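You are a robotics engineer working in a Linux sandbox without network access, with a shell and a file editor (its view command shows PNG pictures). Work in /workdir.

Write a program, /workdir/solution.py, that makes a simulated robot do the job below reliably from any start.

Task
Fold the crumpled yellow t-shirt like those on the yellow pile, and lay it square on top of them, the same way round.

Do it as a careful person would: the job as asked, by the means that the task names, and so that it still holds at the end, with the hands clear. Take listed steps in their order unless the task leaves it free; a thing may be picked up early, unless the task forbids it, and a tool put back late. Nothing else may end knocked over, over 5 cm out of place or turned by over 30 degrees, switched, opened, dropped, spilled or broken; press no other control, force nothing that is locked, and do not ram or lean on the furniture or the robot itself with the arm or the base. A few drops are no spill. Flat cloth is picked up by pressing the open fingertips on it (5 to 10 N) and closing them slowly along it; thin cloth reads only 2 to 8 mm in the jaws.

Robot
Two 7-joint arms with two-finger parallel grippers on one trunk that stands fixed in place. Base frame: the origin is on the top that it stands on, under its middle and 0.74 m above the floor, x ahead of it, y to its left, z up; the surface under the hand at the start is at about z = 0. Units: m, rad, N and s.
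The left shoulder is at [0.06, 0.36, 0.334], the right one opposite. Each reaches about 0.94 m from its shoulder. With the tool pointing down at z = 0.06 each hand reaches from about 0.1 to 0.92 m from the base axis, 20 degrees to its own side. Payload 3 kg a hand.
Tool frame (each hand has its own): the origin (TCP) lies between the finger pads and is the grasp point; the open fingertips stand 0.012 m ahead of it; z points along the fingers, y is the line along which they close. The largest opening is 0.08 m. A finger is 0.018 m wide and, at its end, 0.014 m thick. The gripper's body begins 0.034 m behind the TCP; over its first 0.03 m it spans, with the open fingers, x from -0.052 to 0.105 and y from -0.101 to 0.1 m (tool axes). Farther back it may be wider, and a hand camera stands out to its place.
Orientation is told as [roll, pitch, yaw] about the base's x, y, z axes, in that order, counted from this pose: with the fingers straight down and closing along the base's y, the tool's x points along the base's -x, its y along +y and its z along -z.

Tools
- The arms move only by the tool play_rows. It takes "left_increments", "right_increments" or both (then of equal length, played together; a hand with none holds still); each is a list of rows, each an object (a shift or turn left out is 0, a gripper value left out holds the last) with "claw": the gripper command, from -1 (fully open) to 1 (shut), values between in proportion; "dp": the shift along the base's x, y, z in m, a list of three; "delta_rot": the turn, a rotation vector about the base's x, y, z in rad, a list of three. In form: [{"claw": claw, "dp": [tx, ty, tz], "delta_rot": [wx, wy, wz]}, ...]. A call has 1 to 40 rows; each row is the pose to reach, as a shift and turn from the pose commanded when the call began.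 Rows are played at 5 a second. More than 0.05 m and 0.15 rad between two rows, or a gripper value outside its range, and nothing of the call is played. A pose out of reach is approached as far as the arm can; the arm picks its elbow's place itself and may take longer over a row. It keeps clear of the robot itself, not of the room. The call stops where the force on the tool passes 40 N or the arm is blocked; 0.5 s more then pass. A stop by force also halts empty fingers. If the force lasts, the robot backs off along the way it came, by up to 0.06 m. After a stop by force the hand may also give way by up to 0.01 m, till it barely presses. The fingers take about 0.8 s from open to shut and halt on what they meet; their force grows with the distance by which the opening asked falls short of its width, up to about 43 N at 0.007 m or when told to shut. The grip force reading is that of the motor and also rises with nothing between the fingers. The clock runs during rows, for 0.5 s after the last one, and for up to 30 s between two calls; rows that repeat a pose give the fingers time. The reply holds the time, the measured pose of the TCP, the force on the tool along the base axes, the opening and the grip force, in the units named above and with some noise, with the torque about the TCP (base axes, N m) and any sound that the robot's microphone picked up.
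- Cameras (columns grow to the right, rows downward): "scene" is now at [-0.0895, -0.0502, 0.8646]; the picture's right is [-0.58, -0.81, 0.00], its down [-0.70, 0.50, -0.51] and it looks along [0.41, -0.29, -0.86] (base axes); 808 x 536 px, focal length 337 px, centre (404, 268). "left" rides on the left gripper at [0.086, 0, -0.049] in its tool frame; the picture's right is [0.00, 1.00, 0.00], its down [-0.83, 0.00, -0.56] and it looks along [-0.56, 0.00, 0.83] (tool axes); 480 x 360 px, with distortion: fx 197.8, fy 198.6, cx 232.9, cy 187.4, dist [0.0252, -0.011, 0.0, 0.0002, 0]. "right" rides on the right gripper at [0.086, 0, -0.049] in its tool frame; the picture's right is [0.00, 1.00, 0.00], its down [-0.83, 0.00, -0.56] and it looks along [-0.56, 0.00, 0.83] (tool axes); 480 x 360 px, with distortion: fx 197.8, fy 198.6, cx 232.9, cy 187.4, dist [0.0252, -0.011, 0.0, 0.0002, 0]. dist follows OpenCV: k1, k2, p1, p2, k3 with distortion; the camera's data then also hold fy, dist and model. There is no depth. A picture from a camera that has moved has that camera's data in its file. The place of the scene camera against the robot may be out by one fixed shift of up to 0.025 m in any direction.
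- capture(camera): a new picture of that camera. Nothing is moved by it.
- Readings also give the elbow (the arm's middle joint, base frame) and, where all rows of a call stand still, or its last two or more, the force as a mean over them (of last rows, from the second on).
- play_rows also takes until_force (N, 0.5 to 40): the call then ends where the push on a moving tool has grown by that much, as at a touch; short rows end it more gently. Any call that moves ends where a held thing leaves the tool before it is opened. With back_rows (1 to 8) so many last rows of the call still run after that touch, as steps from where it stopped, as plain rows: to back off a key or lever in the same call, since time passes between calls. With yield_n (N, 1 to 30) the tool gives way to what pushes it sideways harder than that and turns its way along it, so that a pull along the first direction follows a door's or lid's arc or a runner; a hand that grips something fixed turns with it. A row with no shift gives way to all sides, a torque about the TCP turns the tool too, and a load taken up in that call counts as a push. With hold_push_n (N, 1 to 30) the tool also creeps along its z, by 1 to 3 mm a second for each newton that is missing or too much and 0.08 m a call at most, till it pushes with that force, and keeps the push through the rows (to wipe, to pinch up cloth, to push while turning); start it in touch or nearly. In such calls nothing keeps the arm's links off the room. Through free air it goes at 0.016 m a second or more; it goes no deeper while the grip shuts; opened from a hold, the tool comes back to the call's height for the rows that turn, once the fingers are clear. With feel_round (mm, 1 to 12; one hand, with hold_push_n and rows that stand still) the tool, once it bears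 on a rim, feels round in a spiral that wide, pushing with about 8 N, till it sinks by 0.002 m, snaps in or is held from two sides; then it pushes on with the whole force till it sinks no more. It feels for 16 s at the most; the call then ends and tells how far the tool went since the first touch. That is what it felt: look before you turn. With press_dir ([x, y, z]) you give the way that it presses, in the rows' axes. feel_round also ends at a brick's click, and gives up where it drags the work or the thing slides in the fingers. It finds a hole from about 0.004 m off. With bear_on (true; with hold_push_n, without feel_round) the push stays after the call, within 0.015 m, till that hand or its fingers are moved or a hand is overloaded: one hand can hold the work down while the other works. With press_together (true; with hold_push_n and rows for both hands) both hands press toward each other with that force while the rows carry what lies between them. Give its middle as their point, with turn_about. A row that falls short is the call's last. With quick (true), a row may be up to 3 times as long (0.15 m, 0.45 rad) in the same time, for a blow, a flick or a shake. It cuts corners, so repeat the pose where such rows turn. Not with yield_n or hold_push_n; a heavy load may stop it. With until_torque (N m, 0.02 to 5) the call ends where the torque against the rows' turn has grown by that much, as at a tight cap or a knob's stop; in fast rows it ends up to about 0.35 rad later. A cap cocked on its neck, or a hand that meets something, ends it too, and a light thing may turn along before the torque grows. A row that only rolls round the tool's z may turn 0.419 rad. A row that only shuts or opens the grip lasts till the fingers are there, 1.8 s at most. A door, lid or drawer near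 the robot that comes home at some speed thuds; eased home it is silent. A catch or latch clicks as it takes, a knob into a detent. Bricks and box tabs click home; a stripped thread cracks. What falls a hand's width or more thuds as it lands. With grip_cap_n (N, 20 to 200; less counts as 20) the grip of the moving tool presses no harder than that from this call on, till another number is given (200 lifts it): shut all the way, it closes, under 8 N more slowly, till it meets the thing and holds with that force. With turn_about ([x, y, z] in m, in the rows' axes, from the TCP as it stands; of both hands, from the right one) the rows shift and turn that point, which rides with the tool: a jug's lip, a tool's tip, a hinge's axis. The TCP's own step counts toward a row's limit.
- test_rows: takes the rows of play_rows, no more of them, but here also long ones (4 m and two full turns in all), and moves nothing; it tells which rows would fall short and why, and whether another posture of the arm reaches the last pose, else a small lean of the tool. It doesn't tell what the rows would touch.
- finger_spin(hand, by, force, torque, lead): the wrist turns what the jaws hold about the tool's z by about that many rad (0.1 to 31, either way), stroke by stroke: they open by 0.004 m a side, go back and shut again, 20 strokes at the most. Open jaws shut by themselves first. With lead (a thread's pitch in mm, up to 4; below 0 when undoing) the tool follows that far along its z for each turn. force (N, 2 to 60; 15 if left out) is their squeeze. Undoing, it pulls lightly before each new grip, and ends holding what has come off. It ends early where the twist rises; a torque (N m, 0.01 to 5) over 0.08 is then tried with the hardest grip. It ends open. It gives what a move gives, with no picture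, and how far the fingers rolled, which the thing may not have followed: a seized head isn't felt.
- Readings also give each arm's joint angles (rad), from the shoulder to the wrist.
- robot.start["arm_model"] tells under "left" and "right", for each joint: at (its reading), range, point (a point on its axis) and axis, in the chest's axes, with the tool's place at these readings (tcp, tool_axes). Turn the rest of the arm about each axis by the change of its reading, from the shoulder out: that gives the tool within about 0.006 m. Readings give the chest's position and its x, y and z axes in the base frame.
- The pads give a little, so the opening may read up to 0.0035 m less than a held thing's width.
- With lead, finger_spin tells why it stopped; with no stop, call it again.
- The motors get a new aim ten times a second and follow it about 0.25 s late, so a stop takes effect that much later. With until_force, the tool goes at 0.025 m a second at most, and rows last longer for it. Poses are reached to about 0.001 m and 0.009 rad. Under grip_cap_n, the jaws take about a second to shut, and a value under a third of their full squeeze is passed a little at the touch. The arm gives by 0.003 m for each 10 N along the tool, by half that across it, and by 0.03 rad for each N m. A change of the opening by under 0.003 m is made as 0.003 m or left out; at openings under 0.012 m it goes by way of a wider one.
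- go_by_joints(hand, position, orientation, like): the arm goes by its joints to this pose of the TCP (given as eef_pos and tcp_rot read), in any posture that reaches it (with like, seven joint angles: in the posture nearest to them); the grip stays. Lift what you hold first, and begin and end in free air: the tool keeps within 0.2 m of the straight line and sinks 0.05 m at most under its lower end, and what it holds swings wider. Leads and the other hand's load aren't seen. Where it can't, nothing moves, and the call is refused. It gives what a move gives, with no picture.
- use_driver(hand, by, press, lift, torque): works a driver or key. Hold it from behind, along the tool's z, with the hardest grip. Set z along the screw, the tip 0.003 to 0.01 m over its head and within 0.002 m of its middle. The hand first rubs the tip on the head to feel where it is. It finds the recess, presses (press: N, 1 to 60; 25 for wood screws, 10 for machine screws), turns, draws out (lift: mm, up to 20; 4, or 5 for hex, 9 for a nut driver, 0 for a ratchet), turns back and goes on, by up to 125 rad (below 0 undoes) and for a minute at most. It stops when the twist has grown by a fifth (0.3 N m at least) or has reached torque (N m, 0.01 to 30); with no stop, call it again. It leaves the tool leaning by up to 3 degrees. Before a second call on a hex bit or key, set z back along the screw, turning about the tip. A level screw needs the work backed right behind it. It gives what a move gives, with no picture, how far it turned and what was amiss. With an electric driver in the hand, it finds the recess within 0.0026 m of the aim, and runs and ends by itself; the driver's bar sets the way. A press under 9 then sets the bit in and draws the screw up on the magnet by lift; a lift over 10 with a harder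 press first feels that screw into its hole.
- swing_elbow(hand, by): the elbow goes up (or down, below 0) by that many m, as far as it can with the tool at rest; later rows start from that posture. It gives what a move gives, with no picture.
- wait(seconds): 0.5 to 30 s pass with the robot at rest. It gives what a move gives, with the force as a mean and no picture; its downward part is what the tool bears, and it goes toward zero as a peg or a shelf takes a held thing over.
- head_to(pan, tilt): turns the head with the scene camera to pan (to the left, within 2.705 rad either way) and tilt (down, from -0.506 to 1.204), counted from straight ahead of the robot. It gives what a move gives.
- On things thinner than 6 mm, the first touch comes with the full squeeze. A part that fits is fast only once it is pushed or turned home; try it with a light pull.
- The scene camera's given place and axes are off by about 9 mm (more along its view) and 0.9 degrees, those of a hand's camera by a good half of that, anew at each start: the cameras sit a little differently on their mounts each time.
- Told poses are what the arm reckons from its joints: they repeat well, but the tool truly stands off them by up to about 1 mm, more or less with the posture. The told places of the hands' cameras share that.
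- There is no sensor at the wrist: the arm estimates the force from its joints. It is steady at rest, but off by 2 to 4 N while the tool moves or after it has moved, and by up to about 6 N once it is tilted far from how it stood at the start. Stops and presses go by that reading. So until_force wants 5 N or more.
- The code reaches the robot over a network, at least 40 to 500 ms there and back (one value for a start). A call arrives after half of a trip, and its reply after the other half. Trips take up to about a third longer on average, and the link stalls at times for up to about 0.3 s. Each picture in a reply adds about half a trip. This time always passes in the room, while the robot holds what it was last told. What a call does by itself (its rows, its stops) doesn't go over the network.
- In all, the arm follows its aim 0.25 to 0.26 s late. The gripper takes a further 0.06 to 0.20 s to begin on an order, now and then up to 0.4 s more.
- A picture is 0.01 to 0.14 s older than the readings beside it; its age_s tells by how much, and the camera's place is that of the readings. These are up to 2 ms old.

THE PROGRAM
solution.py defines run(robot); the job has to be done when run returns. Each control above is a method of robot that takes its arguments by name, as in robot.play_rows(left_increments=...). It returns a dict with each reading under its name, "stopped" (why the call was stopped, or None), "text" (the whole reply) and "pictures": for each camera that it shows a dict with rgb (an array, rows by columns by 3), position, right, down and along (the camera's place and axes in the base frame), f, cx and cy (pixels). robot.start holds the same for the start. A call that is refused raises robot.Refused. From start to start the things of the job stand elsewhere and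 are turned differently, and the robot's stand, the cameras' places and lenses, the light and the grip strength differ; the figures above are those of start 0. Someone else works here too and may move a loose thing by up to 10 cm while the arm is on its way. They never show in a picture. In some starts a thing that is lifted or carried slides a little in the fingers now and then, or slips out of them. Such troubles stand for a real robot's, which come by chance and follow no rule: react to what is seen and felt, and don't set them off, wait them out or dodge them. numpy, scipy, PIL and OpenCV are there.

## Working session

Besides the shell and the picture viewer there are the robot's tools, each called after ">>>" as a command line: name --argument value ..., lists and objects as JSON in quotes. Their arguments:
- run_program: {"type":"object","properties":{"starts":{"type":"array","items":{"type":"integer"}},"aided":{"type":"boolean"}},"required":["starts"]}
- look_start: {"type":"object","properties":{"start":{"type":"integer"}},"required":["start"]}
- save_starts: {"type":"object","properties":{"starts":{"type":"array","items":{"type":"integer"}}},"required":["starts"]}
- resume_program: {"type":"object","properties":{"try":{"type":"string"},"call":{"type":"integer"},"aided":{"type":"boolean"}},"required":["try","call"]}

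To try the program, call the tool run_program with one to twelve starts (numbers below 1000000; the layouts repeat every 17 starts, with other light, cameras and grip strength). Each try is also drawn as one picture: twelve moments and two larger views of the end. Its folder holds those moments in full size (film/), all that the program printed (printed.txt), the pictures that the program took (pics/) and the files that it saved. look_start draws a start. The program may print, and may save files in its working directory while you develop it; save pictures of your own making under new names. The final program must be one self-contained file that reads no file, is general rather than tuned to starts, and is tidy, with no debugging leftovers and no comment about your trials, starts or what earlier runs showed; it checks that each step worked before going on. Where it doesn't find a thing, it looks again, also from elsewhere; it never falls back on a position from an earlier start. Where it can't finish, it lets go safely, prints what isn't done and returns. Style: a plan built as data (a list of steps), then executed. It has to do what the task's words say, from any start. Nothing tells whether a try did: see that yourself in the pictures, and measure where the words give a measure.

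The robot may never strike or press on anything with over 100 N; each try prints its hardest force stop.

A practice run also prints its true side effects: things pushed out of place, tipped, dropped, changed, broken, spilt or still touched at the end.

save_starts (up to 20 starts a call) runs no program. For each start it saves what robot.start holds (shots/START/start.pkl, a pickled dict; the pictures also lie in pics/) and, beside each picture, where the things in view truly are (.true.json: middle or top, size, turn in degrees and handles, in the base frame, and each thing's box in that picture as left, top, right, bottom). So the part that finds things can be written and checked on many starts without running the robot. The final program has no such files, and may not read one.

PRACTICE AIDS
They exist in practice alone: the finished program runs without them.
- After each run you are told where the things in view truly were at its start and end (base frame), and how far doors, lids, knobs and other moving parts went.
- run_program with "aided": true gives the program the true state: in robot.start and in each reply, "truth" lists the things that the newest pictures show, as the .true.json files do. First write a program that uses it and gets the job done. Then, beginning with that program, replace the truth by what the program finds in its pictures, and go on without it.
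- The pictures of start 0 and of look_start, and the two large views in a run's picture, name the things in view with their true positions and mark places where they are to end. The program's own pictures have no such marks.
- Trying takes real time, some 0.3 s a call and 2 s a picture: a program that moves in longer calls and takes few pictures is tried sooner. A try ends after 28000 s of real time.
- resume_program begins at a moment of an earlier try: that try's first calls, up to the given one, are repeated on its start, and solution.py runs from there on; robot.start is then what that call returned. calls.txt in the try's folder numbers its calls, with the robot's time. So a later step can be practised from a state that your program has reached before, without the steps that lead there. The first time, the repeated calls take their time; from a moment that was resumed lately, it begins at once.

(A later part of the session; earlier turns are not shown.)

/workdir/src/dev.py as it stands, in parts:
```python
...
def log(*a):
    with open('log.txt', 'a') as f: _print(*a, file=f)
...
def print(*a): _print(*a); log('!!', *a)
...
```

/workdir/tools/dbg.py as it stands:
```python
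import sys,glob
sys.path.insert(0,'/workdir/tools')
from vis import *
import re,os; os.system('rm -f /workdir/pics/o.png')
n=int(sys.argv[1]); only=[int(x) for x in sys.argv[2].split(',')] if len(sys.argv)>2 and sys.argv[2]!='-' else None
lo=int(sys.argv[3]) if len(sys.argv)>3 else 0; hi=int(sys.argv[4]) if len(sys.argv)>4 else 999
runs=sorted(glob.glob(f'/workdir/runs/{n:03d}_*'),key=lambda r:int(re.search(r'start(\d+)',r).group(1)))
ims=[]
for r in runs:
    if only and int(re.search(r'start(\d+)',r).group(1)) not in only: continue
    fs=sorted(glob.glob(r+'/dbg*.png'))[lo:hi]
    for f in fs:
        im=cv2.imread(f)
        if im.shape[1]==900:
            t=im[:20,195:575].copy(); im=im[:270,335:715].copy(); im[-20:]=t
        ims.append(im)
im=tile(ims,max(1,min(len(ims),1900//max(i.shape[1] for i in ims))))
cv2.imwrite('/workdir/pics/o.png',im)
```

View /workdir/pics/o.png

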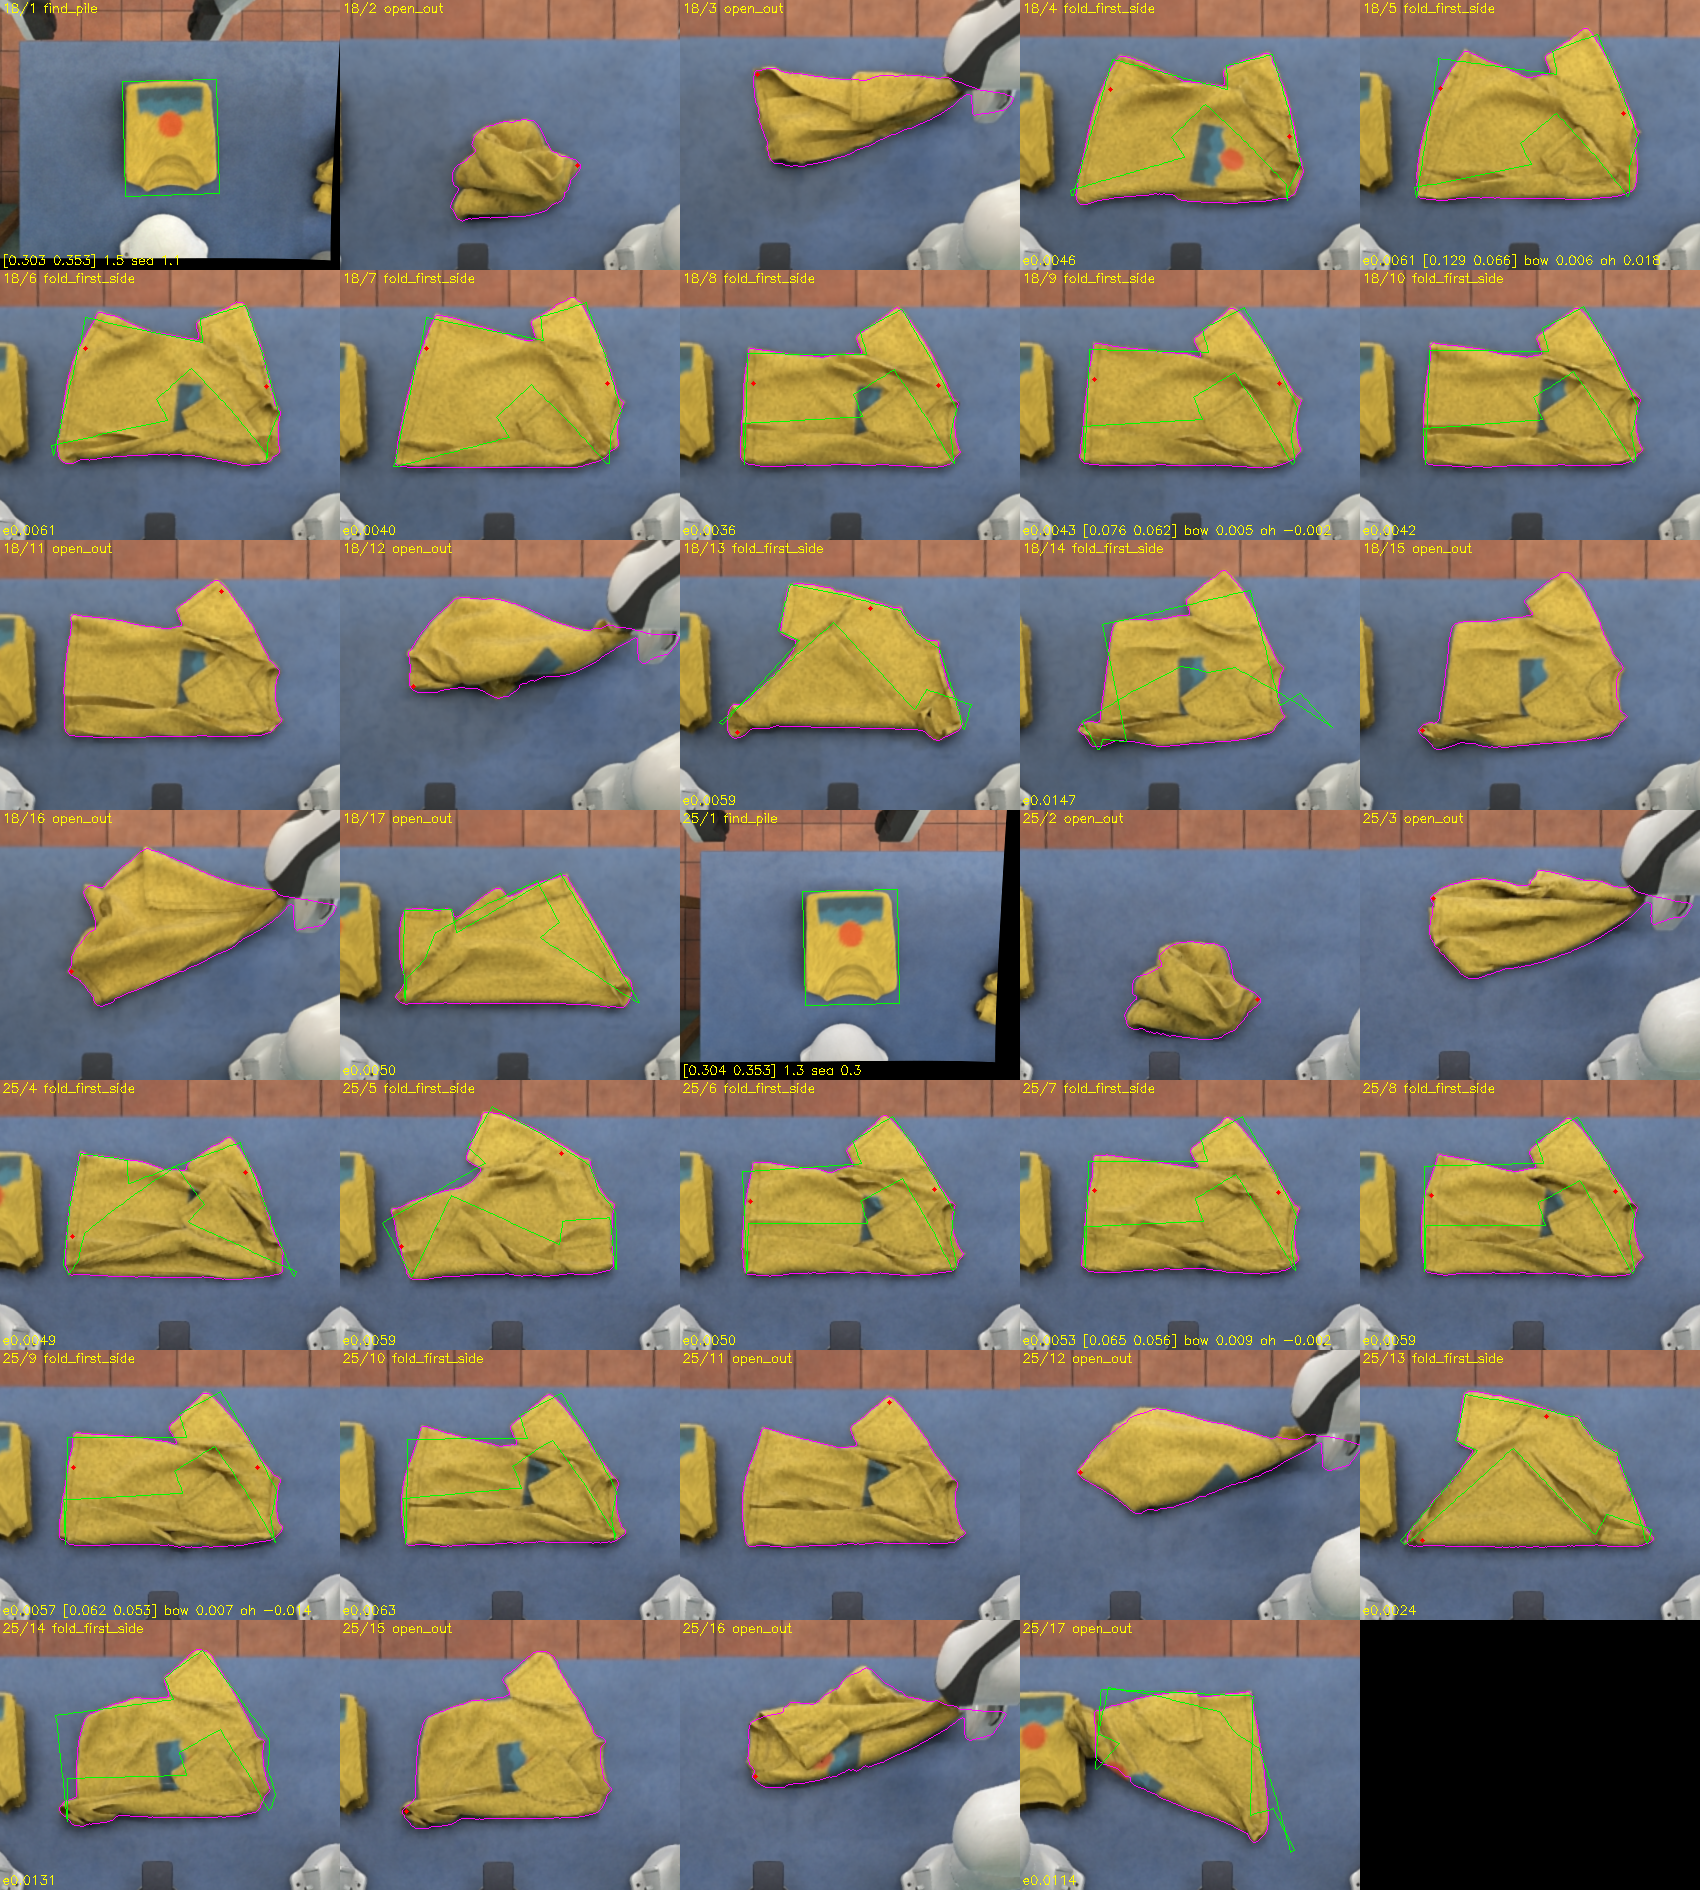

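```bash
cd /workdir && cat > tools/widths.py <<'E'
import sys,re
for r in sys.argv[1:]:
    L=open(f'/workdir/runs/{r}/log.txt').read().split('\n'); print(r); low={}
    for i,l in enumerate(L):
        m=re.match(r'      ([lr]) \[(.*?), (.*?), (.*?)\] .* F\[(.*)\] w(\S+) g(\S+)',l)
        if m:
            h,x,y,z,F,w,g=m.groups()
            if float(z)<0.03 and 0.025<float(w)<0.055: low[h]=(z,F.split(', ')[2])
            if abs(float(z)-0.38)<0.003: print('    ',h,'y',y,'w',w,'z,F at pinch',low.get(h),end='' if h=='l' else '\n')
        elif l.startswith(('  >','==','!!')): print(l[:100])
E
python3 tools/widths.py 037_start25 037_start18 037_start29 | cut -c1-150; ls runs/037_start25/pics/*scene.png | xargs -n1 basename | tr '\n' ' '
```

```text
037_start25
== survey after call 0 clock 0
  > agreeing 667
== find_pile after call 5 clock 6.9
  > [0.304 0.353] 1.3 sea 0.3
== make_room after call 11 clock 14.3
== open_out after call 14 clock 18.9
     l y 0.2064 w 0.0029 z,F at pinch ('0.016', '11.6')     r y -0.2056 w 0.0032 z,F at pinch ('0.0186', '8.1')
  > e0.0049
== fold_first_side after call 31 clock 64.0
     l y 0.199 w 0.0025 z,F at pinch ('0.0171', '13.6')     r y -0.1988 w 0.0032 z,F at pinch ('0.0147', '8.0')
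  > e0.0059
     l y 0.1991 w 0.0029 z,F at pinch ('0.0166', '12.8')     r y -0.1983 w 0.0036 z,F at pinch ('0.015', '2.5')
  > e0.0050
     l y 0.1921 w 0.0043 z,F at pinch ('0.0146', '12.5')     r y -0.1917 w 0.0041 z,F at pinch ('0.0146', '8.1')
  > e0.0053
  > [0.065 0.056] bow 0.009 oh -0.002
     l y 0.192 w 0.0036 z,F at pinch ('0.0152', '5.8')     r y -0.1914 w 0.0043 z,F at pinch ('0.0147', '4.3')
  > e0.0059
     l y 0.1922 w 0.004 z,F at pinch ('0.0146', '9.2')     r y -0.1921 w 0.0038 z,F at pinch ('0.0148', '3.1')
  > e0.0057
  > [0.062 0.053] bow 0.007 oh -0.014
     l y 0.1926 w 0.0038 z,F at pinch ('0.0149', '9.3')     r y -0.1916 w 0.004 z,F at pinch ('0.0146', '5.4')
  > e0.0063
!! Couldn't fold in the first side: the first fold doesn't come out straight
== open_out after call 95 clock 234.1
     l y 0.2303 w 0.0027 z,F at pinch ('0.0149', '8.7')     r y -0.23 w 0.0029 z,F at pinch ('0.0149', '2.7')
  > e0.0024
== fold_first_side after call 110 clock 275.7
     l y 0.1896 w 0.0038 z,F at pinch ('0.0181', '12.7')     r y -0.1893 w 0.0031 z,F at pinch ('0.0142', '11.8')
  > e0.0131
!! Couldn't fold in the first side: the shirt doesn't lie flat
== open_out after call 124 clock 312.0
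     l y 0.2065 w 0.0041 z,F at pinch ('0.0163', '13.0')     r y -0.2057 w 0.0032 z,F at pinch ('0.0168', '8.3')
  > e0.0114
== fold_first_side after call 140 clock 352.2
!! Couldn't fold in the first side: the shirt doesn't lie open at a fold line
== return_pile after call 144 clock 357.4
== retire after call 144 clock 357.4
!! undone ['fold in the first side', 'fold in the second side', 'check the side folds', 'give the ha
037_start18
== survey after call 0 clock 0
  > agreeing 566
== find_pile after call 5 clock 6.9
  > [0.303 0.353] 1.5 sea 1.1
== make_room after call 11 clock 14.3
== open_out after call 13 clock 17.7
     l y 0.2038 w 0.0035 z,F at pinch ('0.0149', '4.8')     r y -0.204 w 0.0035 z,F at pinch ('0.0184', '9.6')
  > e0.0046
== fold_first_side after call 30 clock 58.9
     l y 0.1989 w 0.0024 z,F at pinch ('0.0145', '12.6')     r y -0.198 w 0.0046 z,F at pinch ('0.0161', '20.8')
  > e0.0061
  > [0.129 0.066] bow 0.006 oh 0.018
     l y 0.1993 w 0.0021 z,F at pinch ('0.014', '3.4')     r y -0.1982 w 0.0032 z,F at pinch ('0.0145', '7.0')
  > e0.0061
     l y 0.1981 w 0.0028 z,F at pinch ('0.0139', '3.0')     r y -0.1994 w 0.0038 z,F at pinch ('0.0163', '1.2')
  > e0.0040
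     l y 0.1985 w 0.0032 z,F at pinch ('0.0153', '4.2')     r y -0.199 w 0.0032 z,F at pinch ('0.015', '3.2')
  > e0.0036
     l y 0.1913 w 0.0038 z,F at pinch ('0.0156', '3.0')     r y -0.1919 w 0.0042 z,F at pinch ('0.0147', '12.7')
  > e0.0043
  > [0.076 0.062] bow 0.005 oh -0.002
     l y 0.1919 w 0.0035 z,F at pinch ('0.0154', '3.0')     r y -0.1917 w 0.0038 z,F at pinch ('0.0149', '1.9')
  > e0.0042
!! Couldn't fold in the first side: the first fold doesn't come out straight
== open_out after call 95 clock 220.4
     l y 0.2158 w 0.0032 z,F at pinch ('0.0145', '6.6')     r y -0.2154 w 0.0032 z,F at pinch ('0.0146', '2.6')
  > e0.0059
== fold_first_side after call 110 clock 254.3
     l y 0.1955 w 0.0035 z,F at pinch ('0.0165', '3.2')     r y -0.1958 w 0.0038 z,F at pinch ('0.0148', '3.2')
  > e0.0147
!! Couldn't fold in the first side: the shirt doesn't lie flat
== open_out after call 124 clock 284.1
     l y 0.218 w 0.0028 z,F at pinch ('0.0144', '4.8')     r y -0.2179 w 0.0024 z,F at pinch ('0.0179', '11.4')
  > e0.0050
== fold_first_side after call 141 clock 332.5
!! Couldn't fold in the first side: the shirt doesn't lie open at a fold line
== return_pile after call 145 clock 337.7
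== retire after call 145 clock 337.7
!! undone ['fold in the first side', 'fold in the second side', 'check the side folds', 'give the ha
037_start29
== survey after call 0 clock 0
  > agreeing 527
== find_pile after call 5 clock 5.9
  > [0.303 0.452] 1.5 sea 3.1
== make_room after call 11 clock 12.1
== open_out after call 13 clock 15.1
     l y 0.1969 w 0.0028 z,F at pinch ('0.0164', '11.4')     r y -0.1965 w 0.0028 z,F at pinch ('0.0161', '6.6')
  > e0.0110
== fold_first_side after call 30 clock 58.0
     l y 0.1994 w 0.0028 z,F at pinch ('0.0135', '8.5')     r y -0.1989 w 0.0024 z,F at pinch ('0.014', '15.5')
  > e0.0101
     l y 0.1997 w 0.0024 z,F at pinch ('0.0165', '2.5')     r y -0.1989 w 0.0038 z,F at pinch ('0.0157', '8.1')
  > e0.0110
  > [0.087 0.06 ] bow 0.003 oh -0.014
     l y 0.191 w 0.0018 z,F at pinch ('0.0127', '22.9')     r y -0.1918 w 0.0032 z,F at pinch ('0.0143', '19.2')
  > e0.0044
  > [0.158 0.085] bow 0.008 oh 0.026
     l y 0.1981 w 0.0032 z,F at pinch ('0.0145', '6.2')     r y -0.198 w 0.0035 z,F at pinch ('0.0144', '14.4')
  > e0.0037
     l y 0.1913 w 0.0035 z,F at pinch ('0.015', '13.6')     r y -0.192 w 0.0035 z,F at pinch ('0.0149', '9.2')
  > e0.0051
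  > [0.097 0.089] bow 0.006 oh 0.020
== fold_second_side after call 80 clock 172.5
== check_strip after call 90 clock 197.2
  > 0.428x0.183 +0.010 -0.011 88.6
== shift_strip after call 90 clock 197.2
== fold_hem after call 90 clock 197.2
== check_bundle after call 100 clock 229.2
  > 0.210x0.196 +0.009 -0.013 -92.3
== slide_to_edge after call 100 clock 229.2
  > 0.210x0.188 +0.003 -0.011 -0.3
== fetch_pile after call 106 clock 241.4
  > [0.303 0.452] 1.6 sea 3.4
== lay_on_pile after call 110 clock 246.9
  > 0.210x0.188 +0.001 -0.009 -0.2
== smooth_collar after call 117 clock 268.7
== check_pile after call 121 clock 278.2
  > [0.307 0.447] -1.0 sea -2.6
== return_pile after call 122 clock 280.4
== retire after call 122 clock 280.4
!! undone []
000_scene.png 007_scene.png 018_scene.png 022_scene.png 028_scene.png 040_scene.png 042_scene.png 053_scene.png 055_scene.png 065_scene.png 067_scene.png 077_scene.png 079_scene.png 089_scene.png 091_scene.png 101_scene.png 103_scene.png 112_scene.png 116_scene.png 118_scene.png 122_scene.png 132_scene.png 134_scene.png 143_scene.png 147_scene.png 151_scene.png 155_scene.png 164_scene.png 
```

```bash
cd /workdir && R=runs/037_start25/pics; python3 tools/zoom.py - 0.004 0.12 0.58 -0.28 0.28 $R/040_scene.png $R/053_scene.png $R/065_scene.png $R/077_scene.png $R/089_scene.png $R/101_scene.png
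```

```text
(no output)
```

View /workdir/pics/o.png

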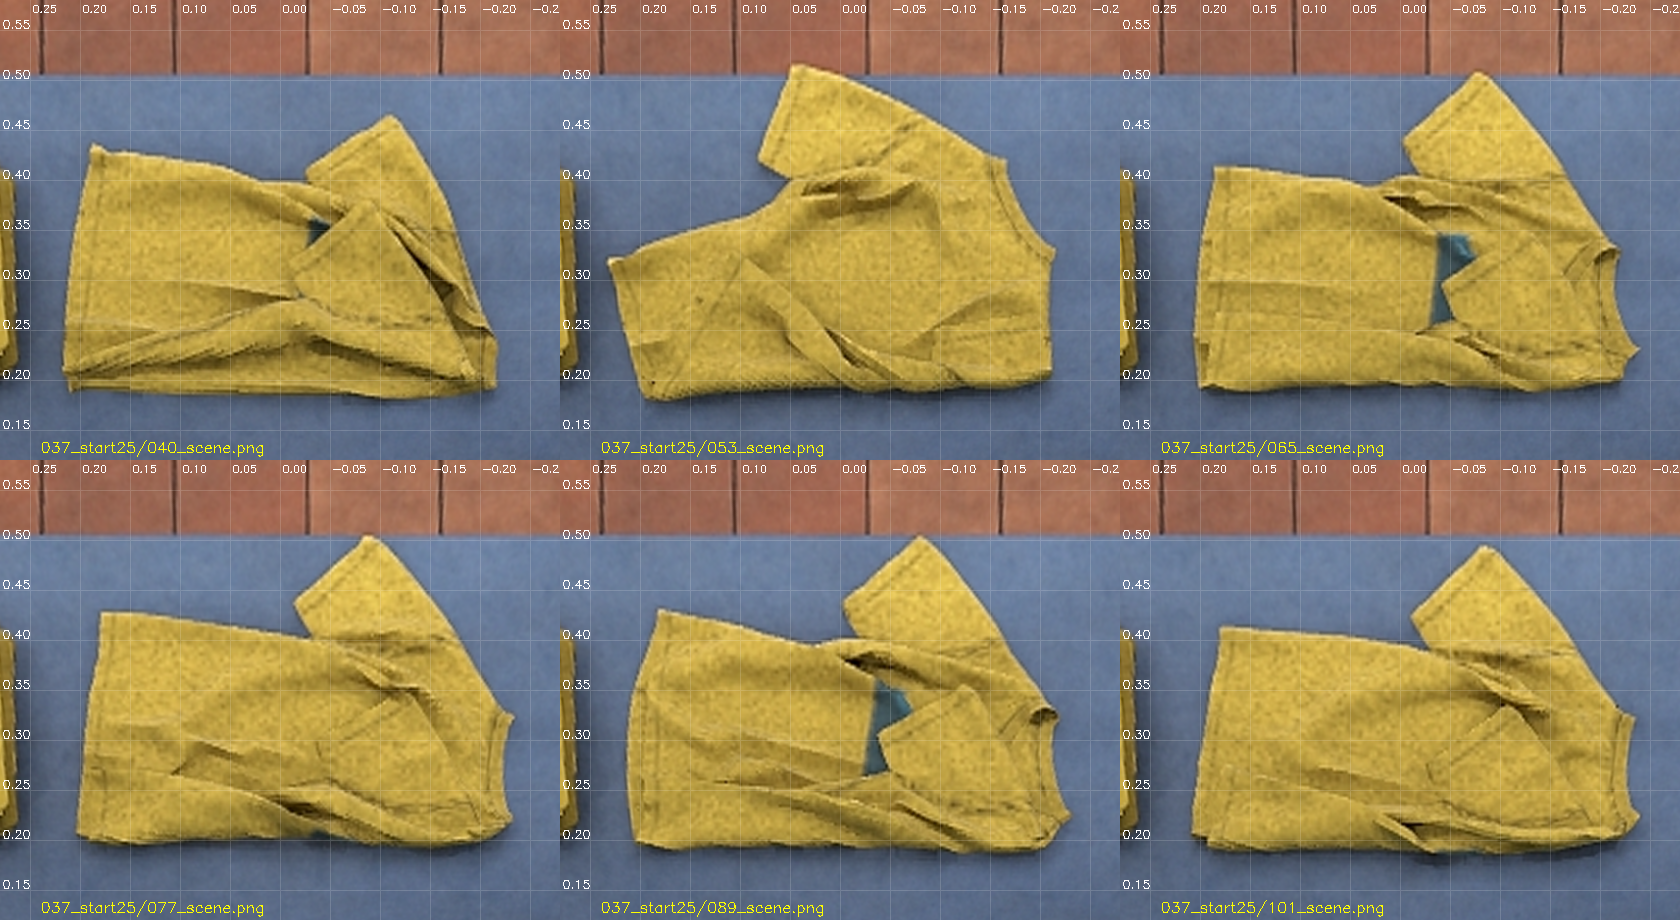

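```bash
cd /workdir && grep -v "^#.*capture" runs/037_start17/log.txt | sed -n '28,95p' | cut -c1-330 | grep -v "'stops so far: 0'\]"
```

```text
      l [0.3526, 0.2026, 0.3002] [0.002, 0.546, -0.004] F[0.8, 0.4, 4.3] w0.08 g0.0
        ql [0.346, -0.297, 0.031, 2.442, 0.197, 1.513, 0.305]
  > [0.252 0.202] 1.5 sea 3.2
#15 play_rows  real 18 clock 21.5 
      l [0.4002, 0.4997, 0.2596] [-0.003, 0.004, -1.573] F[2.2, -0.6, 1.9] w0.08 g0.2
        ql [0.272, -0.571, -0.677, 2.717, -0.436, 0.937, -1.623]
      r [0.2175, 0.0822, 0.0177] [0.002, 0.499, -1.567] F[0.0, 1.6, -1.2] w0.0 g21.7
        qr [1.094, 0.513, 0.171, 2.276, 2.529, 0.138, 0.276]
#16 play_rows  real 29 clock 30.0 
      r [0.2801, 0.2651, 0.0172] [0.002, 0.499, -1.566] F[0.4, -0.4, -0.8] w0.0 g21.9
        qr [0.747, 1.108, 0.752, 1.438, 2.101, -0.456, 0.309]
#17 play_rows  real 32 clock 32.9 
      l [0.4003, 0.4201, 0.26] [-0.003, 0.004, -1.573] F[0.4, 1.0, 0.9] w0.08 g0.1
        ql [0.34, -0.613, -0.538, 2.784, -0.379, 0.939, -1.454]
      r [0.3215, 0.047, 0.195] [0.309, 0.139, -0.45] F[1.0, 1.2, -1.5] w0.08 g0.1
        qr [0.161, 0.426, 0.901, 2.023, 2.861, -0.567, -1.487]
!! Couldn't make room beside the pile: the left hand fell short
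#18 play_rows  real 33 clock 34.5 
      l [0.4003, 0.4199, 0.26] [-0.003, 0.004, -1.573] F[0.5, 0.9, 1.0] w0.05 g0.0
        ql [0.342, -0.613, -0.538, 2.784, -0.377, 0.939, -1.454]
      r [0.3217, 0.0474, 0.1952] [0.309, 0.14, -0.449] F[0.9, 1.1, -1.5] w0.05 g0.2
        qr [0.161, 0.426, 0.901, 2.021, 2.859, -0.569, -1.487]
#19 wait  real 33 clock 35.7 
      l [0.4003, 0.4199, 0.2601] [-0.003, 0.004, -1.573] F[0.5, 0.8, 1.0] w0.05 g0.1
        ql [0.342, -0.613, -0.538, 2.784, -0.377, 0.939, -1.454]
      r [0.3217, 0.0474, 0.1952] [0.309, 0.14, -0.449] F[0.9, 1.1, -1.5] w0.05 g0.1
        qr [0.161, 0.426, 0.901, 2.021, 2.859, -0.569, -1.487]
#20 play_rows  real 35 clock 36.6 
      l [0.4003, 0.4071, 0.2598] [-0.003, 0.004, -1.573] F[0.0, 2.3, 0.7] w0.05 g0.1
        ql [0.356, -0.613, -0.517, 2.789, -0.365, 0.935, -1.426]
      r [0.3241, 0.0322, 0.1993] [0.316, 0.107, -0.37] F[0.1, -0.1, -0.5] w0.05 g0.0
        qr [0.077, 0.403, 0.96, 2.059, 2.857, -0.569, -1.587]
!! Couldn't clear the hands: the left hand fell short
== make_room after call 20 clock 36.6
#21 play_rows  real 35 clock 37.5 
      l [0.4005, 0.3971, 0.2597] [-0.003, 0.004, -1.571] F[0.8, 1.9, 1.0] w0.05 g0.1
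        ql [0.368, -0.613, -0.499, 2.794, -0.354, 0.934, -1.405]
      r [0.3264, 0.0189, 0.2022] [0.319, 0.075, -0.3] F[1.4, 0.1, 0.0] w0.05 g0.1
        qr [0.003, 0.387, 1.012, 2.091, 2.854, -0.569, -1.672]
!! Couldn't make room beside the pile: the left hand fell short
#22 play_rows  real 36 clock 38.6 
      l [0.4003, 0.3973, 0.2597] [-0.003, 0.004, -1.573] F[0.6, 2.1, 0.9] w0.05 g0.1
        ql [0.368, -0.613, -0.499, 2.794, -0.353, 0.934, -1.407]
      r [0.3266, 0.019, 0.2024] [0.32, 0.077, -0.3] F[1.4, 0.7, -0.7] w0.05 g0.0
        qr [0.005, 0.387, 1.012, 2.091, 2.854, -0.571, -1.672]
#23 wait  real 37 clock 39.8 
      l [0.4003, 0.3973, 0.2597] [-0.003, 0.004, -1.573] F[0.6, 2.1, 0.9] w0.05 g0.0
        ql [0.368, -0.613, -0.499, 2.794, -0.353, 0.934, -1.407]
      r [0.3266, 0.0189, 0.2024] [0.32, 0.077, -0.3] F[1.5, 0.7, -0.6] w0.05 g0.1
        qr [0.005, 0.387, 1.012, 2.091, 2.854, -0.571, -1.672]
#24 play_rows  real 38 clock 40.7 
      l [0.4004, 0.3864, 0.2597] [-0.003, 0.004, -1.573] F[1.8, 2.0, 1.7] w0.05 g0.1
        ql [0.382, -0.611, -0.48, 2.798, -0.342, 0.932, -1.384]
      r [0.3297, 0.0061, 0.2055] [0.319, 0.047, -0.237] F[-0.1, 0.7, 0.8] w0.05 g0.1
        qr [-0.072, 0.372, 1.066, 2.119, 2.854, -0.572, -1.756]
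!! Couldn't clear the hands: the left hand fell short
== make_room after call 24 clock 40.7
#25 play_rows  real 39 clock 41.7 
      l [0.3995, 0.3768, 0.2596] [-0.012, -0.005, -1.571] F[1.9, 1.4, 1.4] w0.05 g0.1
        ql [0.398, -0.609, -0.471, 2.796, -0.321, 0.937, -1.372]
      r [0.3312, -0.0052, 0.2085] [0.318, 0.018, -0.175] F[1.2, 0.9, 0.0] w0.05 g0.1
        qr [-0.14, 0.356, 1.117, 2.143, 2.85, -0.574, -1.833]
!! Couldn't make room beside the pile: the left hand fell short
#26 play_rows  real 40 clock 42.9 
      l [0.3996, 0.3767, 0.2596] [-0.012, -0.005, -1.572] F[1.8, 1.3, 1.3] w0.05 g0.0
        ql [0.4, -0.609, -0.471, 2.796, -0.321, 0.937, -1.374]
      r [0.3312, -0.0053, 0.2086] [0.318, 0.018, -0.175] F[0.7, 0.2, 0.4] w0.05 g0.1
        qr [-0.141, 0.354, 1.119, 2.145, 2.852, -0.574, -1.834]
```

```bash
cd /workdir && python3 tools/dbg.py 37 17,20; ls runs/037_start{25,18,33,20}/job*first*
```

```text
runs/037_start18/job_030_fold_first_side.pkl
runs/037_start18/job_110_fold_first_side.pkl
runs/037_start18/job_141_fold_first_side.pkl
runs/037_start20/job_030_fold_first_side.pkl
runs/037_start20/job_110_fold_first_side.pkl
runs/037_start25/job_031_fold_first_side.pkl
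runs/037_start25/job_110_fold_first_side.pkl
runs/037_start25/job_140_fold_first_side.pkl
runs/037_start33/job_031_fold_first_side.pkl
runs/037_start33/job_050_fold_first_side.pkl
```

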